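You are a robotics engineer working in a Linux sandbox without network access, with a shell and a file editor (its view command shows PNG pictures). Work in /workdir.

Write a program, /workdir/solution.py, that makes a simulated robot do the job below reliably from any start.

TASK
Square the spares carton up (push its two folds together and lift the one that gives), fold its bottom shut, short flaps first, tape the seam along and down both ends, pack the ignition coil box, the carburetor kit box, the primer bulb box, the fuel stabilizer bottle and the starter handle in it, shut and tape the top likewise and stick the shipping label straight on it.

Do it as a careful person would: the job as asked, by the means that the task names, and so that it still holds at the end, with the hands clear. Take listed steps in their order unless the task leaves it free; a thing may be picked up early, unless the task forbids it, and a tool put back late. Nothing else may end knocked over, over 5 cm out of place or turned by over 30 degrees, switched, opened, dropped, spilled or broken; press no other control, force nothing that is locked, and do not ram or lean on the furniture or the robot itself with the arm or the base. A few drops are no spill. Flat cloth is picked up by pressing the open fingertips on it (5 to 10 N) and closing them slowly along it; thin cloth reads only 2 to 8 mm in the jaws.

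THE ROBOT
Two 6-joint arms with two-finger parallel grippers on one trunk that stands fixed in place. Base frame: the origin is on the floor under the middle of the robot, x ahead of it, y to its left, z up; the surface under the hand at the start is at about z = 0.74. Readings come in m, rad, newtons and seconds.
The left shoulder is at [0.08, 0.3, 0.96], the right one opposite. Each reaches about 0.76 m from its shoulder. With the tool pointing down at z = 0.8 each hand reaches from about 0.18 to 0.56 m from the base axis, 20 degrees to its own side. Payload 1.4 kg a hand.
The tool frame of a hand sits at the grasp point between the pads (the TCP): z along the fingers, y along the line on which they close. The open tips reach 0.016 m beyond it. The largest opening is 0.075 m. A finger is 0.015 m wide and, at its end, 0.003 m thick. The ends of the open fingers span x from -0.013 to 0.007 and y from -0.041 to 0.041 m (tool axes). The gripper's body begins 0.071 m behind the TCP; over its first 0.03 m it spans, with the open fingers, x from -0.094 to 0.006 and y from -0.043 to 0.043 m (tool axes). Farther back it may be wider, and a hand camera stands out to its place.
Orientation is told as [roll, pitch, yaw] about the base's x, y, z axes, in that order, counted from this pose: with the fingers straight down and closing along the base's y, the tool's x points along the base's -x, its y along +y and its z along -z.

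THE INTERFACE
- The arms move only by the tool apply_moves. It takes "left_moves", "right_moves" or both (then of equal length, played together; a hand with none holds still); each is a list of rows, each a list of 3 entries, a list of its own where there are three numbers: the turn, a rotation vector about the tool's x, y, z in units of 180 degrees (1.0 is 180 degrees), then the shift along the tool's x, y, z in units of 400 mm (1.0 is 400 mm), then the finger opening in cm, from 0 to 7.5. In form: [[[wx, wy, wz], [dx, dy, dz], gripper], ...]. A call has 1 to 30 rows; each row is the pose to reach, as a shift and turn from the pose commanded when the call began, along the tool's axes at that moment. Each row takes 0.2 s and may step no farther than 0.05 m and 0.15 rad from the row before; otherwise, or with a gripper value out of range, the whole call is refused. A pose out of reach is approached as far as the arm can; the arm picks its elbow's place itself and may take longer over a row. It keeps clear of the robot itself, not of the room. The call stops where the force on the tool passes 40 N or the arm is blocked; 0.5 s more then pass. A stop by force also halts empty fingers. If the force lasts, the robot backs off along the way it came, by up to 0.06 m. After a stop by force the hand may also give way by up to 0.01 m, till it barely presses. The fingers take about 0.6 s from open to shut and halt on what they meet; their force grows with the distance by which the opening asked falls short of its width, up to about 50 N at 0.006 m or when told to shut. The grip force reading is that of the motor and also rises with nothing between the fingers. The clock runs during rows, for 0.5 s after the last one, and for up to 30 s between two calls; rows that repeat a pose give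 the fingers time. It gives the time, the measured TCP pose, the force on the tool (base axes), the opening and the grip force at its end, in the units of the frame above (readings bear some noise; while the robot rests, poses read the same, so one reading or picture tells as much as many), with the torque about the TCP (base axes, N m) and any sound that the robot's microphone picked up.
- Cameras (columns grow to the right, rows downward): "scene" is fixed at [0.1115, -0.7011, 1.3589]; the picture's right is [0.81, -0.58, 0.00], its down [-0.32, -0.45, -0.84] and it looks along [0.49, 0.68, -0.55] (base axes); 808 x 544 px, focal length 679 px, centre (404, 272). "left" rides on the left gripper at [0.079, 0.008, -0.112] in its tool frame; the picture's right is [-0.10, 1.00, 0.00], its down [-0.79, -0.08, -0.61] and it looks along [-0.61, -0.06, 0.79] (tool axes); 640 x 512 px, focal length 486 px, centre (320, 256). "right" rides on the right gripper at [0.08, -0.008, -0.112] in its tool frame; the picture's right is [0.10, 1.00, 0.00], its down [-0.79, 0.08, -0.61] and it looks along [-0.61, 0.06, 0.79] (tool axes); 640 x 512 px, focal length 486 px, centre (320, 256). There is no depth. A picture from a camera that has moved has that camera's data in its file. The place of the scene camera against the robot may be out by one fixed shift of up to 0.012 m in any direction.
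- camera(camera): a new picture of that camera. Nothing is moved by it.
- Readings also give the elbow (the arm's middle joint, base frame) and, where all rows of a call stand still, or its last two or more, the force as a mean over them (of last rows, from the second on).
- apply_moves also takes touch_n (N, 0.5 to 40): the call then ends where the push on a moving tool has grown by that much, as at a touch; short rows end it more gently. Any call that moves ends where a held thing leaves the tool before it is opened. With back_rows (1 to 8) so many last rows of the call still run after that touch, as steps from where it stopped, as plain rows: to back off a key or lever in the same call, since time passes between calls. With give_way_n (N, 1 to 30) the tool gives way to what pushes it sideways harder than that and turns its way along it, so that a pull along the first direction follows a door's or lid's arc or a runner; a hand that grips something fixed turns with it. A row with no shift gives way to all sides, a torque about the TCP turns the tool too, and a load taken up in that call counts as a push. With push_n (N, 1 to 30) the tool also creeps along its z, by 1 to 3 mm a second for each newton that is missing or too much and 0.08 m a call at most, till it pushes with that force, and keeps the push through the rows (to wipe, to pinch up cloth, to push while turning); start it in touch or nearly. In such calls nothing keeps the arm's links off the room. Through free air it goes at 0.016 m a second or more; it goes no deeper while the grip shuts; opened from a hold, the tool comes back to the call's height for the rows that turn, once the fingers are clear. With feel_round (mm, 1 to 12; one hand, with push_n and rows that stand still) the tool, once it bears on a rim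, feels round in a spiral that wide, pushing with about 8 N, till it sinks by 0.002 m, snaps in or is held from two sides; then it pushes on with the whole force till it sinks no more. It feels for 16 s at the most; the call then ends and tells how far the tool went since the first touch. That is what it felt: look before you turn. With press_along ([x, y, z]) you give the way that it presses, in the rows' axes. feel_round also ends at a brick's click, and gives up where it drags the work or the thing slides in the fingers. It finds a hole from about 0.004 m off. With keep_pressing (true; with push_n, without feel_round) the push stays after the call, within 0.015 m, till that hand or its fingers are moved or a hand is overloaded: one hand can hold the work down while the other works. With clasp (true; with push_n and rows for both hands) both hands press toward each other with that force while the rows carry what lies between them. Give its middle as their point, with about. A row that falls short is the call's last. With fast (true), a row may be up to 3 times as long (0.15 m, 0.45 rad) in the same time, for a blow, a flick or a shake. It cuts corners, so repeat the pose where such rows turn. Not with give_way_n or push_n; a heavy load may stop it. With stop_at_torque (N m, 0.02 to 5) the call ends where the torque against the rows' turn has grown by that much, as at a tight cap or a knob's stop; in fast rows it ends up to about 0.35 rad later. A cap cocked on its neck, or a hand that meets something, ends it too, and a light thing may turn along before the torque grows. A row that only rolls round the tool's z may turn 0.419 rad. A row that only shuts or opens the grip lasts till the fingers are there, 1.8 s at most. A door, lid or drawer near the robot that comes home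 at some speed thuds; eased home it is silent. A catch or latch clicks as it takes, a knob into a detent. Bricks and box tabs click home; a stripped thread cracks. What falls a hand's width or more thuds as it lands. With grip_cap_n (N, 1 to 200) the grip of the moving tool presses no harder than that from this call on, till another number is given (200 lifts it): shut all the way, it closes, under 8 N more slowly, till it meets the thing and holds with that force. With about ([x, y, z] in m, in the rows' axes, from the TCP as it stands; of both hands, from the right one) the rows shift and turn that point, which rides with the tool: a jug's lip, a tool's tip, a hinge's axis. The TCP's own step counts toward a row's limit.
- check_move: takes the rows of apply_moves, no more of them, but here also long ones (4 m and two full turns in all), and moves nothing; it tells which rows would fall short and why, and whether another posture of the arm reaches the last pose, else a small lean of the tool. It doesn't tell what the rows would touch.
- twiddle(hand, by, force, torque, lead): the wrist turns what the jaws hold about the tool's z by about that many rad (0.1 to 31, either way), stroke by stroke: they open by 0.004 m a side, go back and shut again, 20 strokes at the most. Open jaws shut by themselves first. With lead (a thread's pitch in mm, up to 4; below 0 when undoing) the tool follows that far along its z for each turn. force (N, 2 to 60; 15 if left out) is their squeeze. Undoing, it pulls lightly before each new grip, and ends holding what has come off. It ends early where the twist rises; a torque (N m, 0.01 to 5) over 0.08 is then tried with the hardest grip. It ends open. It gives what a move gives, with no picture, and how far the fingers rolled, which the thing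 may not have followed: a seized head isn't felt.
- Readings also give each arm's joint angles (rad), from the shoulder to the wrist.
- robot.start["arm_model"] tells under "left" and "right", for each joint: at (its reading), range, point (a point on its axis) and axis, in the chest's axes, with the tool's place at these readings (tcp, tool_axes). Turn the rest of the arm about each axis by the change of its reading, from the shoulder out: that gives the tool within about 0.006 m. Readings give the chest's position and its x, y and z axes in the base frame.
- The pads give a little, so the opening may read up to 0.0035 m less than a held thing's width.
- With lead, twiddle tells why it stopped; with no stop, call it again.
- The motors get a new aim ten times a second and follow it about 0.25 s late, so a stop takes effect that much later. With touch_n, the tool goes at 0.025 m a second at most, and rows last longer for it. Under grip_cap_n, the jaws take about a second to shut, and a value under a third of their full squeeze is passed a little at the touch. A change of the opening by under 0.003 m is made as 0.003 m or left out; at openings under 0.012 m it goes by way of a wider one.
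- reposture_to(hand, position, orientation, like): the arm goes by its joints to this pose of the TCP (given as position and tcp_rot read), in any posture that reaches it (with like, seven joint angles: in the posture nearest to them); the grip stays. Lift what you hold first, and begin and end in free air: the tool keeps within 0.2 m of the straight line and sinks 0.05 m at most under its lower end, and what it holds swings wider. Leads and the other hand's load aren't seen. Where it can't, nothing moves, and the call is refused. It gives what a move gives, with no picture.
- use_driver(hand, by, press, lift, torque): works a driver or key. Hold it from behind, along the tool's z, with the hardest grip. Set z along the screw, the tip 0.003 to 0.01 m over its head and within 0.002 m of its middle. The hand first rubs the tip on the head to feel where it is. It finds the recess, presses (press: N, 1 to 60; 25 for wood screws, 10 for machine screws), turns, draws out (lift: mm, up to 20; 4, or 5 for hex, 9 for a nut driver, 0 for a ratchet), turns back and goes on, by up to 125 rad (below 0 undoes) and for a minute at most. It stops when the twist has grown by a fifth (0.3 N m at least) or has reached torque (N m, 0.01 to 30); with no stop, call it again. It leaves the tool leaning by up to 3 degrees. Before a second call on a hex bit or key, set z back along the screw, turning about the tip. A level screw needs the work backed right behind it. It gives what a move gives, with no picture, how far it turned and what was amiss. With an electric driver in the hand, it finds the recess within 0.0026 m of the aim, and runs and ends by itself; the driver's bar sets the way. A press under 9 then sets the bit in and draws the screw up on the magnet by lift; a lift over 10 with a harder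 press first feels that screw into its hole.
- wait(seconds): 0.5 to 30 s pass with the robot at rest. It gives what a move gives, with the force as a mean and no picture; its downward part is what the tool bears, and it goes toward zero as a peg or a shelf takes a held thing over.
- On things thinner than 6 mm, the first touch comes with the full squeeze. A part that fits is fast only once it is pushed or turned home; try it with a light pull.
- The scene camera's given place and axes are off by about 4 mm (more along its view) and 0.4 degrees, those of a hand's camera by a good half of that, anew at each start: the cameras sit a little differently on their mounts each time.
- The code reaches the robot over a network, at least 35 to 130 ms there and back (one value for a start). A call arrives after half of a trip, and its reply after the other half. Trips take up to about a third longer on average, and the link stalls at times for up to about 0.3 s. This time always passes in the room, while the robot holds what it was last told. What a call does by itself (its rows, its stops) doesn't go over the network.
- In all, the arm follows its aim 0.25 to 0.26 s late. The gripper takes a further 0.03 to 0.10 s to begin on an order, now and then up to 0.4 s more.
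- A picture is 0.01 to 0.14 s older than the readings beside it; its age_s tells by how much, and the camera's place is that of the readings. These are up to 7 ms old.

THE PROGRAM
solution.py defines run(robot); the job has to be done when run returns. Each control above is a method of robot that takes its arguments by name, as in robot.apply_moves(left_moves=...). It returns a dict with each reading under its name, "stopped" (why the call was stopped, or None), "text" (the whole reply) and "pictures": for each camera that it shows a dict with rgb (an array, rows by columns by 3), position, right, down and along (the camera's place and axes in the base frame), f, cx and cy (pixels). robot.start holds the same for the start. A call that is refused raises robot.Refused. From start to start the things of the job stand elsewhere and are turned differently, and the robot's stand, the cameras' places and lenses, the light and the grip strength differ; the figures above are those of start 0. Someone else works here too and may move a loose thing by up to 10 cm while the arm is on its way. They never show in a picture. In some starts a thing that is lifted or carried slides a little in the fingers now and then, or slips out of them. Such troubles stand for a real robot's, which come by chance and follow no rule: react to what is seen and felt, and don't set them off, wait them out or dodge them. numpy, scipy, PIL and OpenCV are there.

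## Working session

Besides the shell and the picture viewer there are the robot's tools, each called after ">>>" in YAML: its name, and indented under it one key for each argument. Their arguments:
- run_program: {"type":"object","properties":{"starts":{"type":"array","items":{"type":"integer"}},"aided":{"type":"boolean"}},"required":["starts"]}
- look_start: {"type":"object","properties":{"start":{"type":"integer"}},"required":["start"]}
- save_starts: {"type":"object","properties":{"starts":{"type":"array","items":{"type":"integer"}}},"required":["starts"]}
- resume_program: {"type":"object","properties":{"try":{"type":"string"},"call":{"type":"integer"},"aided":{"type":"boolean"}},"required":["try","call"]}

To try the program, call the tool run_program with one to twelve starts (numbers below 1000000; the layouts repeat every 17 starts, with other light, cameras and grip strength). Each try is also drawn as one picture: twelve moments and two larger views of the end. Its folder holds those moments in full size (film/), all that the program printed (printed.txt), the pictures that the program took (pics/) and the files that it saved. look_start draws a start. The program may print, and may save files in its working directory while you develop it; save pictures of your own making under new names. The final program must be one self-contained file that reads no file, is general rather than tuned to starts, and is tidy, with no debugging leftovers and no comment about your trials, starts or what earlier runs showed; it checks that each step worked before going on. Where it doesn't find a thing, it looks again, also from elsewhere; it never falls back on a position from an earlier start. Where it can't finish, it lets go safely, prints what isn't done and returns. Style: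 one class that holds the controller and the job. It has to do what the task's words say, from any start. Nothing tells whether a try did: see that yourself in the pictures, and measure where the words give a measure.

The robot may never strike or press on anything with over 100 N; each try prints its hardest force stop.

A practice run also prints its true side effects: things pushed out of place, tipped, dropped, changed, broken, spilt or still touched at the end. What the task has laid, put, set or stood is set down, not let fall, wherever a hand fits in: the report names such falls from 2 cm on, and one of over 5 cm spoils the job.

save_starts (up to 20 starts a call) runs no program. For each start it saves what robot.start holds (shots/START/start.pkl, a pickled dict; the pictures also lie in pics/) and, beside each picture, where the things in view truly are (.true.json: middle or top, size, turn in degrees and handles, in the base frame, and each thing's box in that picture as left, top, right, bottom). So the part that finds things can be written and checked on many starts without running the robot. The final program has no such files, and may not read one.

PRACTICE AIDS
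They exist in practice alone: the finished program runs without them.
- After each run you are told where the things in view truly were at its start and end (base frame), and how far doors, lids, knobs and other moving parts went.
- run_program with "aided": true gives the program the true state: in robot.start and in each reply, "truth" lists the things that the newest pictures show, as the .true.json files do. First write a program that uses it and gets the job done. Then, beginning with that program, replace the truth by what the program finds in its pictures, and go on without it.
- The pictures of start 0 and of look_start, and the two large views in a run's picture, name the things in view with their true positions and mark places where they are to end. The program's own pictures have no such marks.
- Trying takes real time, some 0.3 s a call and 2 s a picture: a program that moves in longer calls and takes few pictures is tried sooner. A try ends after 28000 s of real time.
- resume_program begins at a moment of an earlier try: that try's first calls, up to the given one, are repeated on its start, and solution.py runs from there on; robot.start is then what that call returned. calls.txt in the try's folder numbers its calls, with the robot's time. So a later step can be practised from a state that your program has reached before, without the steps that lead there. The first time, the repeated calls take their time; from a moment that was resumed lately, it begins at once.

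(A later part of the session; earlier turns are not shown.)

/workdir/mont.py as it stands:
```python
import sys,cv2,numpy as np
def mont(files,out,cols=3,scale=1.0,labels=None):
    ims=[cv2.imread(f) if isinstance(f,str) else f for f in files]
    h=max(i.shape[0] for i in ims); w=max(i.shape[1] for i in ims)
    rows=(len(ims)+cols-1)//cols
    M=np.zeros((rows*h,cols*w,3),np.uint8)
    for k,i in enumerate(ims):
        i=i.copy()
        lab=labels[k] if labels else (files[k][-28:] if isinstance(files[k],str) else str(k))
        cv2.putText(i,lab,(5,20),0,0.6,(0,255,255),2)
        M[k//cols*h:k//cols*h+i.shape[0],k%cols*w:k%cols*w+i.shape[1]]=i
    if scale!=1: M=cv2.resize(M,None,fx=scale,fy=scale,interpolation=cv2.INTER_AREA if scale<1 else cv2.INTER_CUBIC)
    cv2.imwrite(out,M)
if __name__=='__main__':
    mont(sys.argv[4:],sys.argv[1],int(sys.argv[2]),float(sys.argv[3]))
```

>>> run_program:
  starts: [170,171,172,173,174,176,177,178,181,183,186,270]

```text
start 170: the program ran to its end; ended at 1449 s after 858 calls; force stops 0; side effects: none; picture: runs/120_start170/film.png
truly, at the start (base frame, m): spares carton middle [0.35, 0.035, 0.742], turned 2.0 degrees; ignition coil box middle [0.581, 0.357, 0.758], turned 4.0 degrees; spares carton inside top [0.352, -0.007, 0.818], turned 2.0 degrees; carburetor kit box middle [0.346, 0.229, 0.752], turned 122.0 degrees; primer bulb box middle [0.476, 0.297, 0.756], turned -134.0 degrees; fuel stabilizer bottle middle [0.307, 0.458, 0.753], turned 176.0 degrees; starter handle middle [0.248, 0.343, 0.75], turned -90.0 degrees; shipping label middle [0.534, -0.339, 0.815], turned -63.0 degrees; spares carton left bottom flap middle [0.323, -0.048, 0.748], turned to 0.0 degrees (shut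 90.0, open 0.0); spares carton left wall middle [0.32, 0.034, 0.748], turned to 2.0 degrees (shut 90.0, open 0.0); spares carton front bottom flap middle [0.353, -0.051, 0.742], turned to 0.0 degrees (shut 90.0, open 0.0); spares carton left top flap middle [0.317, 0.117, 0.748], turned to 0.0 degrees (shut 90.0, open 0.0); spares carton front top flap middle [0.347, 0.122, 0.742], turned to 0.0 degrees (shut 90.0, open 0.0); red tape gun middle [0.359, -0.298, 0.769], turned 86.0 degrees; spares carton back bottom flap middle [0.503, -0.045, 0.751], turned to 0.0 degrees (shut 90.0, open 0.0); spares carton back wall middle [0.5, 0.041, 0.751], turned to 178.0 degrees (shut 90.0, open 0.0)
truly, at the end (base frame, m): spares carton middle [0.469, 0.009, 0.79], turned -102.0 degrees; shipping label middle [0.376, 0.024, 0.84], turned -13.0 degrees; red tape gun middle [0.358, -0.3, 0.769], turned 85.0 degrees; label feeder middle [0.557, -0.328, 0.777], turned -63.0 degrees; spares carton left wall middle [0.415, 0.127, 0.79], turned to 88.1 degrees (shut 90.0, open 0.0); spares carton left top flap middle [0.408, 0.09, 0.834], turned to 90.0 degrees (shut 90.0, open 0.0)
truly, parts that move: spares carton left bottom flap turns from 90 (shut) to 0 (open) degrees: 0 at the start, 0 to 153.7 on the way, 89.7 at the end; spares carton left wall turns from 90 (shut) to 0 (open) degrees: 2 at the start, 2 to 135 on the way, 88.1 at the end; spares carton front bottom flap turns from 90 (shut) to 0 (open) degrees: 0 at the start, -0.6 to 90.4 on the way, 90.1 at the end; spares carton left top flap turns from 90 (shut) to 0 (open) degrees: 0 at the start, -81.1 to 142 on the way, 90 at the end; spares carton front top flap turns from 90 (shut) to 0 (open) degrees: 0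 at the start, 0 to 90.3 on the way, 90.2 at the end; spares carton back bottom flap turns from 90 (shut) to 0 (open) degrees: 0 at the start, -1 to 90.4 on the way, 90 at the end; spares carton back wall turns from 90 (shut) to 0 (open) degrees: 178 at the start, 45 to 178 on the way, 91.9 at the end; spares carton back top flap turns from 90 (shut) to 0 (open) degrees: 0 at the start, -1.3 to 90.3 on the way, 90.3 at the end
Trouble: the carburetor kit box wasn't where it had been

start 171: the program ran to its end; ended at 1391 s after 805 calls; force stops 0; side effects: none; picture: runs/120_start171/film.png
truly, at the start (base frame, m): spares carton middle [0.492, 0.053, 0.742], turned -87.0 degrees; ignition coil box middle [0.668, 0.385, 0.758], turned 84.0 degrees; spares carton inside top [0.45, 0.051, 0.818], turned -87.0 degrees; carburetor kit box middle [0.417, 0.221, 0.752], turned -174.0 degrees; primer bulb box middle [0.468, 0.463, 0.756], turned -85.0 degrees; fuel stabilizer bottle middle [0.589, 0.227, 0.753], turned -103.0 degrees; starter handle middle [0.314, 0.172, 0.75], turned 57.0 degrees; shipping label middle [0.553, -0.462, 0.815], turned -62.0 degrees; spares carton back bottom flap middle [0.412, -0.101, 0.751], turned to 0.0 degrees (shut 90.0, open 0.0); spares carton left bottom flap middle [0.408, 0.079, 0.748], turned to 0.0 degrees (shut 90.0, open 0.0); spares carton right bottom flap middle [0.417, -0.131, 0.744], turned to -0.0 degrees (shut 90.0, open 0.0); spares carton front bottom flap middle [0.405, 0.049, 0.742], turned to 0.0 degrees (shut 90.0, open 0.0); spares carton left wall middle [0.49, 0.083, 0.748], turned to 2.0 degrees (shut 90.0, open 0.0); spares carton back wall middle [0.498, -0.097, 0.751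], turned to 178.0 degrees (shut 90.0, open 0.0); spares carton left top flap middle [0.573, 0.087, 0.748], turned to 0.0 degrees (shut 90.0, open 0.0); spares carton right wall middle [0.5, -0.127, 0.744], turned to 2.0 degrees (shut 90.0, open 0.0)
truly, at the end (base frame, m): spares carton middle [0.463, -0.015, 0.79], turned -102.0 degrees; shipping label middle [0.37, 0.007, 0.84], turned -13.0 degrees; red tape gun middle [0.353, -0.374, 0.769], turned 89.0 degrees; label feeder middle [0.576, -0.45, 0.777], turned -62.0 degrees; spares carton right wall middle [0.366, -0.106, 0.79], turned to 88.0 degrees (shut 90.0, open 0.0); spares carton right top flap middle [0.372, -0.069, 0.834], turned to 90.0 degrees (shut 90.0, open 0.0)
truly, parts that move: spares carton back bottom flap turns from 90 (shut) to 0 (open) degrees: 0 at the start, 0 to 90.5 on the way, 90.2 at the end; spares carton left bottom flap turns from 90 (shut) to 0 (open) degrees: 0 at the start, 0 to 154.9 on the way, 89.7 at the end; spares carton right bottom flap turns from 90 (shut) to 0 (open) degrees: -0 at the start, -0 to 154.9 on the way, 89.7 at the end; spares carton front bottom flap turns from 90 (shut) to 0 (open) degrees: 0 at the start, 0 to 90.5 on the way, 90.2 at the end; spares carton left wall turns from 90 (shut) to 0 (open) degrees: 2 at the start, 2 to 135 on the way, 88 at the end; spares carton back wall turns from 90 (shut) to 0 (open) degrees: 178 at the start, 45 to 178 on the way, 92 at the end; spares carton left top flap turns from 90 (shut) to 0 (open) degrees: 0 at the start, -82.5 to 142 on the way, 90 at the end; spares carton right wall turns from 90 (shut) to 0 (open) degrees: 2 at the start, 2 to 135 on the way, 88 at the end
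Trouble: the left hand found no free way

start 172: the program ran to its end; ended at 1491 s after 802 calls; force stops 0; side effects: none; picture: runs/120_start172/film.png
truly, at the start (base frame, m): ignition coil box middle [0.366, 0.321, 0.758], turned -30.0 degrees; spares carton inside top [0.332, 0.051, 0.818], turned -119.0 degrees; carburetor kit box middle [0.228, 0.222, 0.752], turned -22.0 degrees; primer bulb box middle [0.413, 0.462, 0.756], turned -153.0 degrees; fuel stabilizer bottle middle [0.478, 0.223, 0.753], turned -10.0 degrees; starter handle middle [0.542, 0.324, 0.75], turned 123.0 degrees; shipping label middle [0.432, -0.372, 0.815], turned -101.0 degrees; spares carton back bottom flap middle [0.22, -0.057, 0.751], turned to 0.0 degrees (shut 90.0, open 0.0); spares carton back wall middle [0.295, -0.1, 0.751], turned to 178.0 degrees (shut 90.0, open 0.0); spares carton front bottom flap middle [0.293, 0.073, 0.742], turned to 0.0 degrees (shut 90.0, open 0.0); spares carton right bottom flap middle [0.208, -0.086, 0.744], turned to -0.0 degrees (shut 90.0, open 0.0); spares carton left bottom flap middle [0.311, 0.097, 0.748], turned to 0.0 degrees (shut 90.0, open 0.0); spares carton right wall middle [0.28, -0.126, 0.744], turned to 2.0 degrees (shut 90.0, open 0.0); spares carton left wall middle [0.383, 0.057, 0.748], turned to 2.0 degrees (shut 90.0, open 0.0); spares carton back top flap middle [0.37, -0.142, 0.751], turned to 0.0 degrees (shut 90.0, open 0.0); spares carton front top flap middle [0.444, -0.012, 0.742], turned to 0.0 degrees (shut 90.0, open 0.0)
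truly, at the end (base frame, m): spares carton middle [0.461, -0.011, 0.79], turned -100.0 degrees; shipping label middle [0.354, 0.0, 0.84], turned -11.0 degrees; red tape gun middle [0.31, -0.426, 0.769], turned 88.0 degrees; label feeder middle [0.457, -0.377, 0.777], turned -101.0 degrees; spares carton right wall middle [0.366, -0.105, 0.79], turned to 88.3 degrees (shut 90.0, open 0.0); spares carton left wall middle [0.403, 0.106, 0.79], turned to 88.3 degrees (shut 90.0, open 0.0)
truly, parts that move: spares carton back bottom flap turns from 90 (shut) to 0 (open) degrees: 0 at the start, -1.1 to 90.5 on the way, 90.2 at the end; spares carton back wall turns from 90 (shut) to 0 (open) degrees: 178 at the start, 45 to 178 on the way, 91.7 at the end; spares carton front bottom flap turns from 90 (shut) to 0 (open) degrees: 0 at the start, -0.5 to 90.5 on the way, 90.2 at the end; spares carton right bottom flap turns from 90 (shut) to 0 (open) degrees: -0 at the start, -0 to 156.8 on the way, 89.7 at the end; spares carton left bottom flap turns from 90 (shut) to 0 (open) degrees: 0 at the start, 0 to 154.9 on the way, 89.7 at the end; spares carton right wall turns from 90 (shut) to 0 (open) degrees: 2 at the start, 2 to 135 on the way, 88.3 at the end; spares carton left wall turns from 90 (shut) to 0 (open) degrees: 2 at the start, 2 to 135 on the way, 88.3 at the end; spares carton back top flap turns from 90 (shut) to 0 (open) degrees: 0 at the start, 0 to 90.3 on the way, 90.3 at the end
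Trouble: the ignition coil box wasn't gripped as it should be

start 173: the program ran to its end; ended at 1417 s after 795 calls; force stops 0; side effects: none; picture: runs/120_start173/film.png
truly, at the start (base frame, m): spares carton middle [0.357, 0.123, 0.742], turned -76.0 degrees; ignition coil box middle [0.568, 0.298, 0.758], turned -24.0 degrees; spares carton inside top [0.316, 0.114, 0.818], turned -76.0 degrees; carburetor kit box middle [0.275, 0.443, 0.752], turned 23.0 degrees; primer bulb box middle [0.444, 0.494, 0.756], turned -74.0 degrees; fuel stabilizer bottle middle [0.398, 0.354, 0.753], turned -61.0 degrees; shipping label middle [0.549, -0.338, 0.815], turned -63.0 degrees; spares carton back bottom flap middle [0.308, -0.042, 0.751], turned to 0.0 degrees (shut 90.0, open 0.0); spares carton back wall middle [0.392, -0.022, 0.751], turned to 178.0 degrees (shut 90.0, open 0.0); spares carton front bottom flap middle [0.273, 0.103, 0.742], turned to 0.0 degrees (shut 90.0, open 0.0); spares carton left bottom flap middle [0.27, 0.133, 0.748], turned to 0.0 degrees (shut 90.0, open 0.0); spares carton left wall middle [0.35, 0.153, 0.748], turned to 2.0 degrees (shut 90.0, open 0.0); spares carton back top flap middle [0.476, -0.002, 0.751], turned to 0.0 degrees (shut 90.0, open 0.0); spares carton front top flap middle [0.441, 0.144, 0.742], turned to 0.0 degrees (shut 90.0, open 0.0); spares carton left top flap middle [0.43, 0.172, 0.748], turned to 0.0 degrees (shut 90.0, open 0.0); red tape gun middle [0.403, -0.347, 0.769], turned 92.0 degrees
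truly, at the end (base frame, m): spares carton middle [0.464, -0.013, 0.79], turned -102.0 degrees; shipping label middle [0.36, 0.006, 0.84], turned -12.0 degrees; red tape gun middle [0.403, -0.346, 0.769], turned 91.0 degrees; label feeder middle [0.572, -0.326, 0.777], turned -63.0 degrees; spares carton right wall middle [0.367, -0.104, 0.79], turned to 88.3 degrees (shut 90.0, open 0.0)
truly, parts that move: spares carton back bottom flap turns from 90 (shut) to 0 (open) degrees: 0 at the start, -1.5 to 90.3 on the way, 90.1 at the end; spares carton back wall turns from 90 (shut) to 0 (open) degrees: 178 at the start, 45 to 178 on the way, 91.7 at the end; spares carton front bottom flap turns from 90 (shut) to 0 (open) degrees: 0 at the start, -1.9 to 90.4 on the way, 90.3 at the end; spares carton left bottom flap turns from 90 (shut) to 0 (open) degrees: 0 at the start, 0 to 157.2 on the way, 89.7 at the end; spares carton left wall turns from 90 (shut) to 0 (open) degrees: 2 at the start, 2 to 135 on the way, 88.3 at the end; spares carton back top flap turns from 90 (shut) to 0 (open) degrees: 0 at the start, 0 to 90.3 on the way, 90.3 at the end; spares carton front top flap turns from 90 (shut) to 0 (open) degrees: 0 at the start, 0 to 90.3 on the way, 90.2 at the end; spares carton left top flap turns from 90 (shut) to 0 (open) degrees: 0 at the start, -74.6 to 140.5 on the way, 90 at the end

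start 174: the program ran to its end; ended at 1441 s after 821 calls; force stops 0; side effects: none; picture: runs/120_start174/film.png
truly, at the start (base frame, m): spares carton middle [0.443, -0.014, 0.742], turned -71.0 degrees; ignition coil box middle [0.669, 0.243, 0.758], turned 135.0 degrees; spares carton inside top [0.403, -0.028, 0.818], turned -71.0 degrees; carburetor kit box middle [0.671, 0.404, 0.752], turned -152.0 degrees; primer bulb box middle [0.454, 0.275, 0.756], turned -168.0 degrees; fuel stabilizer bottle middle [0.295, 0.397, 0.753], turned -147.0 degrees; starter handle middle [0.269, 0.21, 0.75], turned 7.0 degrees; shipping label middle [0.495, -0.359, 0.815], turned -100.0 degrees; spares carton left bottom flap middle [0.355, -0.013, 0.748], turned to 0.0 degrees (shut 90.0, open 0.0); spares carton front bottom flap middle [0.361, -0.042, 0.742], turned to 0.0 degrees (shut 90.0, open 0.0); spares carton back bottom flap middle [0.409, -0.184, 0.751], turned to 0.0 degrees (shut 90.0, open 0.0); spares carton left wall middle [0.433, 0.014, 0.748], turned to 2.0 degrees (shut 90.0, open 0.0); spares carton right bottom flap middle [0.423, -0.211, 0.744], turned to -0.0 degrees (shut 90.0, open 0.0); spares carton back wall middle [0.491, -0.156, 0.751], turned to 178.0 degrees (shut 90.0, open 0.0); red tape gun middle [0.283, -0.389, 0.769], turned 92.0 degrees; spares carton right wall middle [0.501, -0.185, 0.744], turned to 2.0 degrees (shut 90.0, open 0.0)
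truly, at the end (base frame, m): spares carton middle [0.458, -0.012, 0.79], turned -101.0 degrees; shipping label middle [0.359, 0.01, 0.84], turned -13.0 degrees; red tape gun middle [0.284, -0.387, 0.769], turned 92.0 degrees; label feeder middle [0.52, -0.363, 0.777], turned -100.0 degrees; spares carton right wall middle [0.362, -0.105, 0.79], turned to 88.4 degrees (shut 90.0, open 0.0); spares carton right top flap middle [0.368, -0.067, 0.834], turned to 90.0 degrees (shut 90.0, open 0.0)
truly, parts that move: spares carton left bottom flap turns from 90 (shut) to 0 (open) degrees: 0 at the start, 0 to 157.3 on the way, 89.7 at the end; spares carton front bottom flap turns from 90 (shut) to 0 (open) degrees: 0 at the start, 0 to 90.4 on the way, 90.1 at the end; spares carton back bottom flap turns from 90 (shut) to 0 (open) degrees: 0 at the start, 0 to 90.3 on the way, 90.1 at the end; spares carton left wall turns from 90 (shut) to 0 (open) degrees: 2 at the start, 2 to 132.7 on the way, 88.4 at the end; spares carton right bottom flap turns from 90 (shut) to 0 (open) degrees: -0 at the start, -0 to 148.8 on the way, 89.7 at the end; spares carton back wall turns from 90 (shut) to 0 (open) degrees: 178 at the start, 47.3 to 178 on the way, 91.6 at the end; spares carton right wall turns from 90 (shut) to 0 (open) degrees: 2 at the start, 2 to 132.7 on the way, 88.4 at the end; spares carton left top flap turns from 90 (shut) to 0 (open) degrees: 0 at the start, -82.6 to 142.1 on the way, 90 at the end

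start 176: the program ran to its end; ended at 1466 s after 783 calls; force stops 0; side effects: none; picture: runs/120_start176/film.png
truly, at the start (base frame, m): ignition coil box middle [0.446, 0.341, 0.758], turned -116.0 degrees; spares carton inside top [0.281, 0.025, 0.818], turned -25.0 degrees; carburetor kit box middle [0.558, 0.472, 0.752], turned 178.0 degrees; primer bulb box middle [0.427, 0.484, 0.756], turned -119.0 degrees; fuel stabilizer bottle middle [0.583, 0.268, 0.753], turned -17.0 degrees; starter handle middle [0.315, 0.428, 0.75], turned 33.0 degrees; shipping label middle [0.441, -0.318, 0.815], turned -112.0 degrees; spares carton left bottom flap middle [0.237, 0.001, 0.748], turned to 0.0 degrees (shut 90.0, open 0.0); spares carton front bottom flap middle [0.263, -0.015, 0.742], turned to 0.0 degrees (shut 90.0, open 0.0); spares carton left wall middle [0.271, 0.076, 0.748], turned to 2.0 degrees (shut 90.0, open 0.0); spares carton back bottom flap middle [0.399, -0.078, 0.751], turned to 0.0 degrees (shut 90.0, open 0.0); spares carton back wall middle [0.435, 0.0, 0.751], turned to 178.0 degrees (shut 90.0, open 0.0); spares carton left top flap middle [0.306, 0.151, 0.748], turned to 0.0 degrees (shut 90.0, open 0.0); spares carton right bottom flap middle [0.428, -0.087, 0.744], turned to -0.0 degrees (shut 90.0, open 0.0); spares carton front top flap middle [0.335, 0.142, 0.742], turned to 0.0 degrees (shut 90.0, open 0.0); spares carton back top flap middle [0.471, 0.079, 0.751], turned to 0.0 degrees (shut 90.0, open 0.0)
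truly, at the end (base frame, m): spares carton middle [0.461, -0.03, 0.79], turned -117.0 degrees; shipping label middle [0.374, 0.016, 0.84], turned -28.0 degrees; red tape gun middle [0.292, -0.407, 0.769], turned 89.0 degrees; label feeder middle [0.465, -0.328, 0.777], turned -112.0 degrees; spares carton right wall middle [0.343, -0.093, 0.79], turned to 87.9 degrees (shut 90.0, open 0.0); spares carton right top flap middle [0.359, -0.059, 0.834], turned to 90.0 degrees (shut 90.0, open 0.0)
truly, parts that move: spares carton left bottom flap turns from 90 (shut) to 0 (open) degrees: 0 at the start, 0 to 157.1 on the way, 89.7 at the end; spares carton front bottom flap turns from 90 (shut) to 0 (open) degrees: 0 at the start, -2.2 to 90.4 on the way, 90 at the end; spares carton left wall turns from 90 (shut) to 0 (open) degrees: 2 at the start, 2 to 135 on the way, 87.9 at the end; spares carton back bottom flap turns from 90 (shut) to 0 (open) degrees: 0 at the start, -1.5 to 90.3 on the way, 90 at the end; spares carton back wall turns from 90 (shut) to 0 (open) degrees: 178 at the start, 45 to 178 on the way, 92.1 at the end; spares carton left top flap turns from 90 (shut) to 0 (open) degrees: 0 at the start, -79.9 to 142.1 on the way, 90 at the end; spares carton right bottom flap turns from 90 (shut) to 0 (open) degrees: -0 at the start, -0.1 to 145.9 on the way, 89.7 at the end; spares carton front top flap turns from 90 (shut) to 0 (open) degrees: 0 at the start, 0 to 90.3 on the way, 90.2 at the end
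Trouble: the carburetor kit box wasn't gripped as it should be

start 177: the program ran to its end; ended at 1421 s after 810 calls; force stops 0; side effects: none; picture: runs/120_start177/film.png
truly, at the start (base frame, m): spares carton middle [0.425, 0.12, 0.742], turned -67.0 degrees; ignition coil box middle [0.522, 0.35, 0.758], turned -41.0 degrees; spares carton inside top [0.387, 0.103, 0.818], turned -67.0 degrees; carburetor kit box middle [0.628, 0.495, 0.752], turned -71.0 degrees; primer bulb box middle [0.259, 0.448, 0.756], turned -3.0 degrees; fuel stabilizer bottle middle [0.606, 0.163, 0.753], turned 30.0 degrees; starter handle middle [0.284, 0.272, 0.75], turned 120.0 degrees; shipping label middle [0.538, -0.285, 0.815], turned -128.0 degrees; spares carton front bottom flap middle [0.346, 0.086, 0.742], turned to 0.0 degrees (shut 90.0, open 0.0); spares carton left bottom flap middle [0.338, 0.115, 0.748], turned to 0.0 degrees (shut 90.0, open 0.0); spares carton back bottom flap middle [0.404, -0.052, 0.751], turned to 0.0 degrees (shut 90.0, open 0.0); spares carton left wall middle [0.414, 0.147, 0.748], turned to 2.0 degrees (shut 90.0, open 0.0); spares carton back wall middle [0.484, -0.019, 0.751], turned to 178.0 degrees (shut 90.0, open 0.0); spares carton left top flap middle [0.49, 0.179, 0.748], turned to 0.0 degrees (shut 90.0, open 0.0); spares carton front top flap middle [0.505, 0.153, 0.742], turned to 0.0 degrees (shut 90.0, open 0.0); spares carton back top flap middle [0.563, 0.015, 0.751], turned to 0.0 degrees (shut 90.0, open 0.0)
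truly, at the end (base frame, m): spares carton middle [0.34, 0.072, 0.79], turned 32.0 degrees; shipping label middle [0.372, 0.032, 0.84], turned -60.0 degrees; red tape gun middle [0.337, -0.323, 0.769], turned 100.0 degrees; label feeder middle [0.558, -0.301, 0.777], turned -128.0 degrees
truly, parts that move: spares carton front bottom flap turns from 90 (shut) to 0 (open) degrees: 0 at the start, 0 to 90.6 on the way, 90 at the end; spares carton left bottom flap turns from 90 (shut) to 0 (open) degrees: 0 at the start, 0 to 157.3 on the way, 89.9 at the end; spares carton back bottom flap turns from 90 (shut) to 0 (open) degrees: 0 at the start, 0 to 90.5 on the way, 90 at the end; spares carton left wall turns from 90 (shut) to 0 (open) degrees: 2 at the start, 2 to 135 on the way, 89.2 at the end; spares carton back wall turns from 90 (shut) to 0 (open) degrees: 178 at the start, 45 to 178 on the way, 90.8 at the end; spares carton left top flap turns from 90 (shut) to 0 (open) degrees: 0 at the start, -84.1 to 142 on the way, 90 at the end; spares carton front top flap turns from 90 (shut) to 0 (open) degrees: 0 at the start, 0 to 90.3 on the way, 90.3 at the end; spares carton back top flap turns from 90 (shut) to 0 (open) degrees: 0 at the start, 0 to 90.3 on the way, 90.2 at the end

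start 178: the program ran to its end; ended at 1438 s after 842 calls; force stops 0; side effects: none; picture: runs/120_start178/film.png
truly, at the start (base frame, m): spares carton middle [0.469, -0.048, 0.742], turned -111.0 degrees; ignition coil box middle [0.662, 0.144, 0.758], turned 93.0 degrees; spares carton inside top [0.43, -0.033, 0.818], turned -111.0 degrees; carburetor kit box middle [0.543, 0.235, 0.752], turned 86.0 degrees; primer bulb box middle [0.407, 0.41, 0.756], turned -54.0 degrees; fuel stabilizer bottle middle [0.487, 0.134, 0.753], turned 164.0 degrees; starter handle middle [0.415, 0.257, 0.75], turned -47.0 degrees; shipping label middle [0.525, -0.432, 0.815], turned -67.0 degrees; spares carton back bottom flap middle [0.335, -0.157, 0.751], turned to 0.0 degrees (shut 90.0, open 0.0); spares carton right bottom flap middle [0.328, -0.187, 0.744], turned to -0.0 degrees (shut 90.0, open 0.0); spares carton back wall middle [0.416, -0.188, 0.751], turned to 178.0 degrees (shut 90.0, open 0.0); spares carton front bottom flap middle [0.388, -0.017, 0.742], turned to 0.0 degrees (shut 90.0, open 0.0); spares carton right wall middle [0.405, -0.216, 0.744], turned to 2.0 degrees (shut 90.0, open 0.0); spares carton left bottom flap middle [0.403, 0.01, 0.748], turned to 0.0 degrees (shut 90.0, open 0.0); spares carton left wall middle [0.48, -0.02, 0.748], turned to 2.0 degrees (shut 90.0, open 0.0); spares carton back top flap middle [0.496, -0.219, 0.751], turned to 0.0 degrees (shut 90.0, open 0.0)
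truly, at the end (base frame, m): spares carton middle [0.456, -0.011, 0.79], turned -99.0 degrees; shipping label middle [0.349, 0.005, 0.84], turned -9.0 degrees; red tape gun middle [0.389, -0.461, 0.769], turned 86.0 degrees; label feeder middle [0.549, -0.422, 0.777], turned -67.0 degrees; spares carton right wall middle [0.364, -0.106, 0.79], turned to 88.7 degrees (shut 90.0, open 0.0); spares carton right top flap middle [0.369, -0.068, 0.834], turned to 90.0 degrees (shut 90.0, open 0.0); spares carton left wall middle [0.396, 0.105, 0.79], turned to 88.7 degrees (shut 90.0, open 0.0)
truly, parts that move: spares carton back bottom flap turns from 90 (shut) to 0 (open) degrees: 0 at the start, 0 to 90.6 on the way, 90 at the end; spares carton right bottom flap turns from 90 (shut) to 0 (open) degrees: -0 at the start, -0 to 158 on the way, 89.7 at the end; spares carton back wall turns from 90 (shut) to 0 (open) degrees: 178 at the start, 45.3 to 178 on the way, 91.3 at the end; spares carton front bottom flap turns from 90 (shut) to 0 (open) degrees: 0 at the start, 0 to 90.5 on the way, 90 at the end; spares carton right wall turns from 90 (shut) to 0 (open) degrees: 2 at the start, 2 to 134.7 on the way, 88.7 at the end; spares carton left bottom flap turns from 90 (shut) to 0 (open) degrees: 0 at the start, 0 to 152.4 on the way, 89.7 at the end; spares carton left wall turns from 90 (shut) to 0 (open) degrees: 2 at the start, 2 to 134.7 on the way, 88.7 at the end; spares carton back top flap turns from 90 (shut) to 0 (open) degrees: 0 at the start, -2 to 90.3 on the way, 90.3 at the end
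Trouble: the carburetor kit box wasn't gripped as it should be
Trouble: the ignition coil box has slipped out of the left hand

start 181: the program ran to its end; ended at 1577 s after 875 calls; force stops 0; side effects: none; picture: runs/120_start181/film.png
truly, at the start (base frame, m): spares carton middle [0.357, -0.042, 0.742], turned -72.0 degrees; ignition coil box middle [0.556, 0.406, 0.758], turned -121.0 degrees; spares carton inside top [0.317, -0.055, 0.818], turned -72.0 degrees; carburetor kit box middle [0.365, 0.366, 0.752], turned -43.0 degrees; primer bulb box middle [0.461, 0.346, 0.756], turned -63.0 degrees; fuel stabilizer bottle middle [0.518, 0.221, 0.753], turned 12.0 degrees; starter handle middle [0.29, 0.228, 0.75], turned 21.0 degrees; shipping label middle [0.597, -0.464, 0.815], turned -95.0 degrees; spares carton left wall middle [0.348, -0.014, 0.748], turned to 2.0 degrees (shut 90.0, open 0.0); spares carton front bottom flap middle [0.275, -0.069, 0.742], turned to 0.0 degrees (shut 90.0, open 0.0); spares carton left bottom flap middle [0.269, -0.039, 0.748], turned to 0.0 degrees (shut 90.0, open 0.0); spares carton back wall middle [0.403, -0.185, 0.751], turned to 178.0 degrees (shut 90.0, open 0.0); spares carton back bottom flap middle [0.321, -0.211, 0.751], turned to 0.0 degrees (shut 90.0, open 0.0); spares carton left top flap middle [0.426, 0.012, 0.748], turned to 0.0 degrees (shut 90.0, open 0.0); spares carton front top flap middle [0.439, -0.016, 0.742], turned to 0.0 degrees (shut 90.0, open 0.0); spares carton back top flap middle [0.485, -0.159, 0.751], turned to 0.0 degrees (shut 90.0, open 0.0)
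truly, at the end (base frame, m): spares carton middle [0.468, -0.014, 0.79], turned -101.0 degrees; shipping label middle [0.374, 0.007, 0.84], turned -13.0 degrees; red tape gun middle [0.414, -0.42, 0.769], turned 82.0 degrees; spares carton right wall middle [0.371, -0.106, 0.79], turned to 88.0 degrees (shut 90.0, open 0.0); spares carton right top flap middle [0.378, -0.068, 0.834], turned to 90.0 degrees (shut 90.0, open 0.0); label feeder middle [0.623, -0.467, 0.777], turned -95.0 degrees
truly, parts that move: spares carton left wall turns from 90 (shut) to 0 (open) degrees: 2 at the start, 2 to 135 on the way, 88 at the end; spares carton front bottom flap turns from 90 (shut) to 0 (open) degrees: 0 at the start, -2 to 90.6 on the way, 90 at the end; spares carton left bottom flap turns from 90 (shut) to 0 (open) degrees: 0 at the start, 0 to 148.7 on the way, 89.7 at the end; spares carton back wall turns from 90 (shut) to 0 (open) degrees: 178 at the start, 45 to 178 on the way, 92 at the end; spares carton back bottom flap turns from 90 (shut) to 0 (open) degrees: 0 at the start, -1.3 to 90.6 on the way, 90 at the end; spares carton left top flap turns from 90 (shut) to 0 (open) degrees: 0 at the start, -76.5 to 142.1 on the way, 90 at the end; spares carton front top flap turns from 90 (shut) to 0 (open) degrees: 0 at the start, 0 to 90.3 on the way, 90.2 at the end; spares carton back top flap turns from 90 (shut) to 0 (open) degrees: 0 at the start, -1 to 90.3 on the way, 90.3 at the end
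Trouble: the starter handle wasn't where it had been
Trouble: the tape gun has slipped out of the right hand

start 183: the program ran to its end; ended at 1450 s after 819 calls; force stops 0; side effects: none; picture: runs/120_start183/film.png
truly, at the start (base frame, m): ignition coil box middle [0.455, 0.232, 0.758], turned -61.0 degrees; spares carton inside top [0.242, 0.104, 0.818], turned -81.0 degrees; carburetor kit box middle [0.508, 0.401, 0.752], turned -146.0 degrees; primer bulb box middle [0.655, 0.314, 0.756], turned 81.0 degrees; fuel stabilizer bottle middle [0.545, -0.009, 0.753], turned -105.0 degrees; starter handle middle [0.375, 0.38, 0.75], turned -84.0 degrees; shipping label middle [0.466, -0.295, 0.815], turned -100.0 degrees; red tape gun middle [0.288, -0.43, 0.769], turned 88.0 degrees; label feeder middle [0.491, -0.3, 0.777], turned -100.0 degrees; spares carton back bottom flap middle [0.223, -0.052, 0.751], turned to 0.0 degrees (shut 90.0, open 0.0); spares carton back wall middle [0.308, -0.037, 0.751], turned to 178.0 degrees (shut 90.0, open 0.0); spares carton right top flap middle [0.395, -0.054, 0.744], turned to -0.0 degrees (shut 90.0, open 0.0); spares carton back top flap middle [0.394, -0.023, 0.751], turned to 0.0 degrees (shut 90.0, open 0.0)
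truly, at the end (base frame, m): spares carton middle [0.464, -0.013, 0.79], turned -100.0 degrees; shipping label middle [0.363, 0.017, 0.84], turned -9.0 degrees; red tape gun middle [0.289, -0.425, 0.769], turned 86.0 degrees; label feeder middle [0.491, -0.3, 0.777], turned -100.0 degrees; spares carton right wall middle [0.369, -0.104, 0.79], turned to 90.5 degrees (shut 90.0, open 0.0); spares carton right top flap middle [0.377, -0.066, 0.834], turned to 90.0 degrees (shut 90.0, open 0.0)
truly, parts that move: spares carton back bottom flap turns from 90 (shut) to 0 (open) degrees: 0 at the start, -1 to 90.5 on the way, 90.3 at the end; spares carton back wall turns from 90 (shut) to 0 (open) degrees: 178 at the start, 45.1 to 178 on the way, 89.5 at the end; spares carton right top flap turns from 90 (shut) to 0 (open) degrees: -0 at the start, -82.8 to 144.7 on the way, 90 at the end; spares carton back top flap turns from 90 (shut) to 0 (open) degrees: 0 at the start, -0.2 to 90.3 on the way, 90.3 at the end; spares carton left wall turns from 90 (shut) to 0 (open) degrees: 2 at the start, 2 to 134.9 on the way, 90.5 at the end; spares carton left top flap turns from 90 (shut) to 0 (open) degrees: 0 at the start, -76.9 to 142 on the way, 90 at the end; spares carton left bottom flap turns from 90 (shut) to 0 (open) degrees: 0 at the start, 0 to 153.5 on the way, 89.7 at the end; spares carton front top flap turns from 90 (shut) to 0 (open) degrees: 0 at the start, 0 to 90.3 on the way, 90.2 at the end
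Trouble: the starter handle has slipped out of the left hand

start 186: the program ran to its end; ended at 1428 s after 759 calls; force stops 0; side effects: none; picture: runs/120_start186/film.png
truly, at the start (base frame, m): spares carton middle [0.335, 0.103, 0.742], turned -83.0 degrees; ignition coil box middle [0.621, 0.263, 0.758], turned -125.0 degrees; spares carton inside top [0.293, 0.097, 0.818], turned -83.0 degrees; carburetor kit box middle [0.327, 0.469, 0.752], turned 43.0 degrees; primer bulb box middle [0.5, 0.223, 0.756], turned -19.0 degrees; fuel stabilizer bottle middle [0.627, 0.386, 0.753], turned -25.0 degrees; starter handle middle [0.385, 0.354, 0.75], turned -42.0 degrees; shipping label middle [0.633, -0.361, 0.815], turned -97.0 degrees; spares carton back bottom flap middle [0.267, -0.057, 0.751], turned to 0.0 degrees (shut 90.0, open 0.0); spares carton back wall middle [0.352, -0.046, 0.751], turned to 178.0 degrees (shut 90.0, open 0.0); spares carton right bottom flap middle [0.274, -0.086, 0.744], turned to -0.0 degrees (shut 90.0, open 0.0); spares carton front bottom flap middle [0.249, 0.092, 0.742], turned to 0.0 degrees (shut 90.0, open 0.0); spares carton left bottom flap middle [0.249, 0.123, 0.748], turned to 0.0 degrees (shut 90.0, open 0.0); spares carton right wall middle [0.356, -0.076, 0.744], turned to 2.0 degrees (shut 90.0, open 0.0); spares carton left wall middle [0.331, 0.132, 0.748], turned to 2.0 degrees (shut 90.0, open 0.0); spares carton back top flap middle [0.438, -0.036, 0.751], turned to 0.0 degrees (shut 90.0, open 0.0)
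truly, at the end (base frame, m): spares carton middle [0.453, -0.013, 0.79], turned -99.0 degrees; shipping label middle [0.353, 0.001, 0.84], turned -10.0 degrees; red tape gun middle [0.407, -0.426, 0.769], turned 94.0 degrees; spares carton right wall middle [0.359, -0.109, 0.79], turned to 88.2 degrees (shut 90.0, open 0.0); spares carton left wall middle [0.394, 0.102, 0.79], turned to 88.2 degrees (shut 90.0, open 0.0)
truly, parts that move: spares carton back bottom flap turns from 90 (shut) to 0 (open) degrees: 0 at the start, 0 to 90.5 on the way, 90 at the end; spares carton back wall turns from 90 (shut) to 0 (open) degrees: 178 at the start, 45 to 178 on the way, 91.8 at the end; spares carton right bottom flap turns from 90 (shut) to 0 (open) degrees: -0 at the start, -0 to 153.3 on the way, 89.7 at the end; spares carton front bottom flap turns from 90 (shut) to 0 (open) degrees: 0 at the start, 0 to 90.5 on the way, 90 at the end; spares carton left bottom flap turns from 90 (shut) to 0 (open) degrees: 0 at the start, 0 to 156.1 on the way, 89.8 at the end; spares carton right wall turns from 90 (shut) to 0 (open) degrees: 2 at the start, 2 to 135 on the way, 88.2 at the end; spares carton left wall turns from 90 (shut) to 0 (open) degrees: 2 at the start, 2 to 135 on the way, 88.2 at the end; spares carton back top flap turns from 90 (shut) to 0 (open) degrees: 0 at the start, -0.8 to 90.3 on the way, 90.3 at the end

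start 270: the program ran to its end; ended at 2003 s after 1082 calls; force stops 0; side effects: none; picture: runs/120_start270/film.png
truly, at the start (base frame, m): ignition coil box middle [0.477, -0.168, 0.758], turned 41.0 degrees; spares carton inside top [0.266, -0.223, 0.818], turned -125.0 degrees; carburetor kit box middle [0.6, -0.028, 0.752], turned 48.0 degrees; primer bulb box middle [0.513, 0.047, 0.756], turned 43.0 degrees; fuel stabilizer bottle middle [0.357, 0.067, 0.753], turned -119.0 degrees; starter handle middle [0.368, -0.039, 0.75], turned 42.0 degrees; shipping label middle [0.053, -0.526, 0.815], turned -157.0 degrees; spares carton left wall middle [0.318, -0.222, 0.748], turned to 2.0 degrees (shut 90.0, open 0.0); spares carton back wall middle [0.216, -0.37, 0.751], turned to 178.0 degrees (shut 90.0, open 0.0); spares carton left bottom flap middle [0.25, -0.175, 0.748], turned to 0.0 degrees (shut 90.0, open 0.0); spares carton front bottom flap middle [0.23, -0.198, 0.742], turned to 0.0 degrees (shut 90.0, open 0.0); spares carton left top flap middle [0.386, -0.269, 0.748], turned to 0.0 degrees (shut 90.0, open 0.0); spares carton front top flap middle [0.372, -0.296, 0.742], turned to 0.0 degrees (shut 90.0, open 0.0); spares carton back bottom flap middle [0.145, -0.321, 0.751], turned to 0.0 degrees (shut 90.0, open 0.0); spares carton back top flap middle [0.287, -0.419, 0.751], turned to 0.0 degrees (shut 90.0, open 0.0); leaflet middle [0.486, -0.49, 0.873], turned -137.0 degrees
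truly, at the end (base frame, m): spares carton middle [0.347, 0.075, 0.79], turned 28.0 degrees; shipping label middle [0.401, -0.023, 0.84], turned -64.0 degrees; leaflet middle [0.487, -0.491, 0.873], turned -137.0 degrees; label feeder middle [0.063, -0.55, 0.777], turned -157.0 degrees
truly, parts that move: spares carton left wall turns from 90 (shut) to 0 (open) degrees: 2 at the start, 2 to 135 on the way, 89.2 at the end; spares carton back wall turns from 90 (shut) to 0 (open) degrees: 178 at the start, 45 to 178 on the way, 90.8 at the end; spares carton left bottom flap turns from 90 (shut) to 0 (open) degrees: 0 at the start, 0 to 157.5 on the way, 89.9 at the end; spares carton front bottom flap turns from 90 (shut) to 0 (open) degrees: 0 at the start, 0 to 90.6 on the way, 90 at the end; spares carton left top flap turns from 90 (shut) to 0 (open) degrees: 0 at the start, -85.2 to 142.1 on the way, 90 at the end; spares carton front top flap turns from 90 (shut) to 0 (open) degrees: 0 at the start, 0 to 90.3 on the way, 90.2 at the end; spares carton back bottom flap turns from 90 (shut) to 0 (open) degrees: 0 at the start, 0 to 90.5 on the way, 90 at the end; spares carton back top flap turns from 90 (shut) to 0 (open) degrees: 0 at the start, 0 to 90.3 on the way, 90.3 at the end
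Trouble: the fuel stabilizer bottle has slipped out of the right hand
Trouble: the carburetor kit box wasn't gripped as it should be
Trouble: the carton has been moved
Trouble: the starter handle has slipped out of the right hand
Trouble: the starter handle has slipped out of the right hand
```

```bash
cd /workdir; cmp solution.py tmp/final_120.py && echo same; for d in runs/120_start*; do echo "== $d"; cat $d/printed.txt; done; echo; cat p71.py; echo ------; cat p72.py; echo ------; cat p73.py; echo -----; cat p74.py
```

```text
same
== runs/120_start170
Trouble: the carburetor kit box wasn't where it had been
== runs/120_start171
Trouble: the left hand found no free way
== runs/120_start172
Trouble: the ignition coil box wasn't gripped as it should be
== runs/120_start173
== runs/120_start174
== runs/120_start176
Trouble: the carburetor kit box wasn't gripped as it should be
== runs/120_start177
== runs/120_start178
Trouble: the carburetor kit box wasn't gripped as it should be
Trouble: the ignition coil box has slipped out of the left hand
== runs/120_start181
Trouble: the starter handle wasn't where it had been
Trouble: the tape gun has slipped out of the right hand
== runs/120_start183
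Trouble: the starter handle has slipped out of the left hand
== runs/120_start186
== runs/120_start270
Trouble: the fuel stabilizer bottle has slipped out of the right hand
Trouble: the carburetor kit box wasn't gripped as it should be
Trouble: the carton has been moved
Trouble: the starter handle has slipped out of the right hand
Trouble: the starter handle has slipped out of the right hand

import sys,glob,cv2,numpy as np,re,os
from mont import mont
run=sys.argv[1]
ds=sorted(glob.glob(f'runs/{run}_start*'),key=lambda d:int(d.split('start')[1]))
ims=[];lab=[]
for d in ds:
    fs=sorted(glob.glob(d+'/pics/*.png'),key=lambda f:int(os.path.basename(f).split('_')[0]))
    f=fs[-int(sys.argv[2])]
    ims.append(cv2.resize(cv2.imread(f),(640,512))); lab.append(d.split('start')[1]+' '+os.path.basename(f))
mont(ims,'v/a.png',4,0.65,lab)
------
import sys,glob,cv2,numpy as np,re,os,json
from mont import mont
run=sys.argv[1]; a,b=int(sys.argv[2]),int(sys.argv[3])
ds=sorted(glob.glob(f'runs/{run}_start*'),key=lambda d:int(d.split('start')[1]))[a:b]
ims=[];lab=[]
for d in ds:
    fs=sorted(glob.glob(d+'/pics/*.json'),key=lambda f:int(os.path.basename(f).split('_')[0]))
    n=[int(os.path.basename(f).split('_')[0]) for f in fs]
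    found=[]
    for i in range(len(fs)-2):
        if n[i]>290 and 'scene' in fs[i] and 'right' in fs[i+1] and 'left' in fs[i+2] and n[i+2]-n[i]<=9 and n[i+1]-n[i]>=2 and n[i+2]-n[i+1]>=2:
            if json.load(open(fs[i+2]))['along'][2]>-0.5: found.append(i)
    print(d,[n[i] for i in found])
    if len(found)>2:
        lo=[i for i in found if n[i]<n[-1]*0.62]; hi=[i for i in found if n[i]>=n[-1]*0.62]
        found=lo[-1:]+hi[-1:]
    found=(found+found)[:2]
    for i in found:
        for k in (1,2):
            ims.append(cv2.imread(fs[i+k][:-4]+'png')[:400]); lab.append(d.split('start')[1]+' '+os.path.basename(fs[i+k])[:-5])
mont(ims,'v/a.png',4,0.6,lab)
------
import sys,glob,cv2,numpy as np,re,os,json
from mont import mont
run=sys.argv[1]
ds=sorted(glob.glob(f'runs/{run}_start*'),key=lambda d:int(d.split('start')[1]))
ims=[];lab=[]
for d in ds:
    fs=sorted(glob.glob(d+'/pics/*.json'),key=lambda f:int(os.path.basename(f).split('_')[0]))
    calls=[l.split() for l in open(d+'/calls.txt')]
    cams=[int(c[0]) for c in calls if c[3]=='camera']
    shots=[f for f in fs if not os.path.basename(f).startswith('000')]
    waits=[k for k,c in enumerate(calls) if c[3]=='wait' and float(c[1])-float(calls[k-1][1])>9]
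    w=int(calls[waits[-1]][0])
    k=max(i for i,c in enumerate(cams) if c<w)+len(shots)-len(cams)
    # back from the last crease: check (3), look (3), check (3), look (3)
    pick=[f for f in shots[k-11:k-8] if 'scene' not in f][:2]
    print(d,len(cams),len(shots),[os.path.basename(f) for f in pick])
    for f in (pick+pick)[:2]:
        ims.append(cv2.imread(f[:-4]+'png')[:400,100:540]); lab.append(d.split('start')[1]+' '+os.path.basename(f)[:-5])
mont(ims,'v/a.png',6,0.68,lab)
-----
import sys,glob,cv2,numpy as np,os
from mont import mont
d=sys.argv[1]; x0,y0,x1,y1=map(int,sys.argv[2:6]); lo,hi=int(sys.argv[6]),int(sys.argv[7]); step=int(sys.argv[8])
fs=sorted(glob.glob(f'runs/{d}/pics/*scene.png'),key=lambda f:int(os.path.basename(f).split('_')[0]))
ref=cv2.Canny(cv2.resize(cv2.imread(fs[0])[y0:y1,x0:x1],None,fx=2,fy=2,interpolation=cv2.INTER_CUBIC),60,140)>0
fs=[f for f in fs if lo<=int(os.path.basename(f).split('_')[0])<=hi][::step]
ims=[]
for f in fs:
    im=cv2.resize(cv2.imread(f)[y0:y1,x0:x1],None,fx=2,fy=2,interpolation=cv2.INTER_CUBIC); im[ref]=(0,0,255); ims.append(im)
print(len(fs))
mont(ims,'v/a.png',8,1.0,[os.path.basename(f).split('_')[0] for f in fs])
```

```bash
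cd /workdir && python3 p71.py 120 2 && cp v/a.png v/r120_label.png && python3 p72.py 120 0 6 && cp v/a.png v/r120_tape1.png && python3 p72.py 120 6 12 && cp v/a.png v/r120_tape2.png && python3 p73.py 120 && cp v/a.png v/r120_pack.png; ls -la v/r120*
```

```text
runs/120_start170 [412, 832]
runs/120_start171 [376, 758]
runs/120_start172 [370, 774]
runs/120_start173 [353, 770]
runs/120_start174 [362, 796]
runs/120_start176 [335, 741]
runs/120_start177 [385, 782]
runs/120_start178 [387, 815]
runs/120_start181 [431, 849]
runs/120_start183 [382, 792]
runs/120_start186 [303, 731]
runs/120_start270 [574, 1055]
runs/120_start170 234 234 ['677_left.json', '679_right.json']
runs/120_start171 219 219 ['620_left.json', '622_right.json']
runs/120_start172 222 222 ['633_left.json', '635_right.json']
runs/120_start173 213 213 ['629_left.json', '631_right.json']
runs/120_start174 213 213 ['652_left.json', '654_right.json']
runs/120_start176 219 219 ['601_left.json', '603_right.json']
runs/120_start177 219 219 ['630_left.json', '632_right.json']
runs/120_start178 229 229 ['670_left.json', '672_right.json']
runs/120_start181 240 240 ['710_left.json', '712_right.json']
runs/120_start183 226 226 ['656_left.json', '658_right.json']
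runs/120_start186 207 207 ['588_left.json', '590_right.json']
runs/120_start270 287 287 ['902_left.json', '904_right.json']
-rw-r--r-- 1 agent agent 2181100 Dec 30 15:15 v/r120_label.png
-rw-r--r-- 1 agent agent 2891279 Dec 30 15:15 v/r120_pack.png
-rw-r--r-- 1 agent agent 3354676 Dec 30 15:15 v/r120_tape1.png
-rw-r--r-- 1 agent agent 3347237 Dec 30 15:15 v/r120_tape2.png
```

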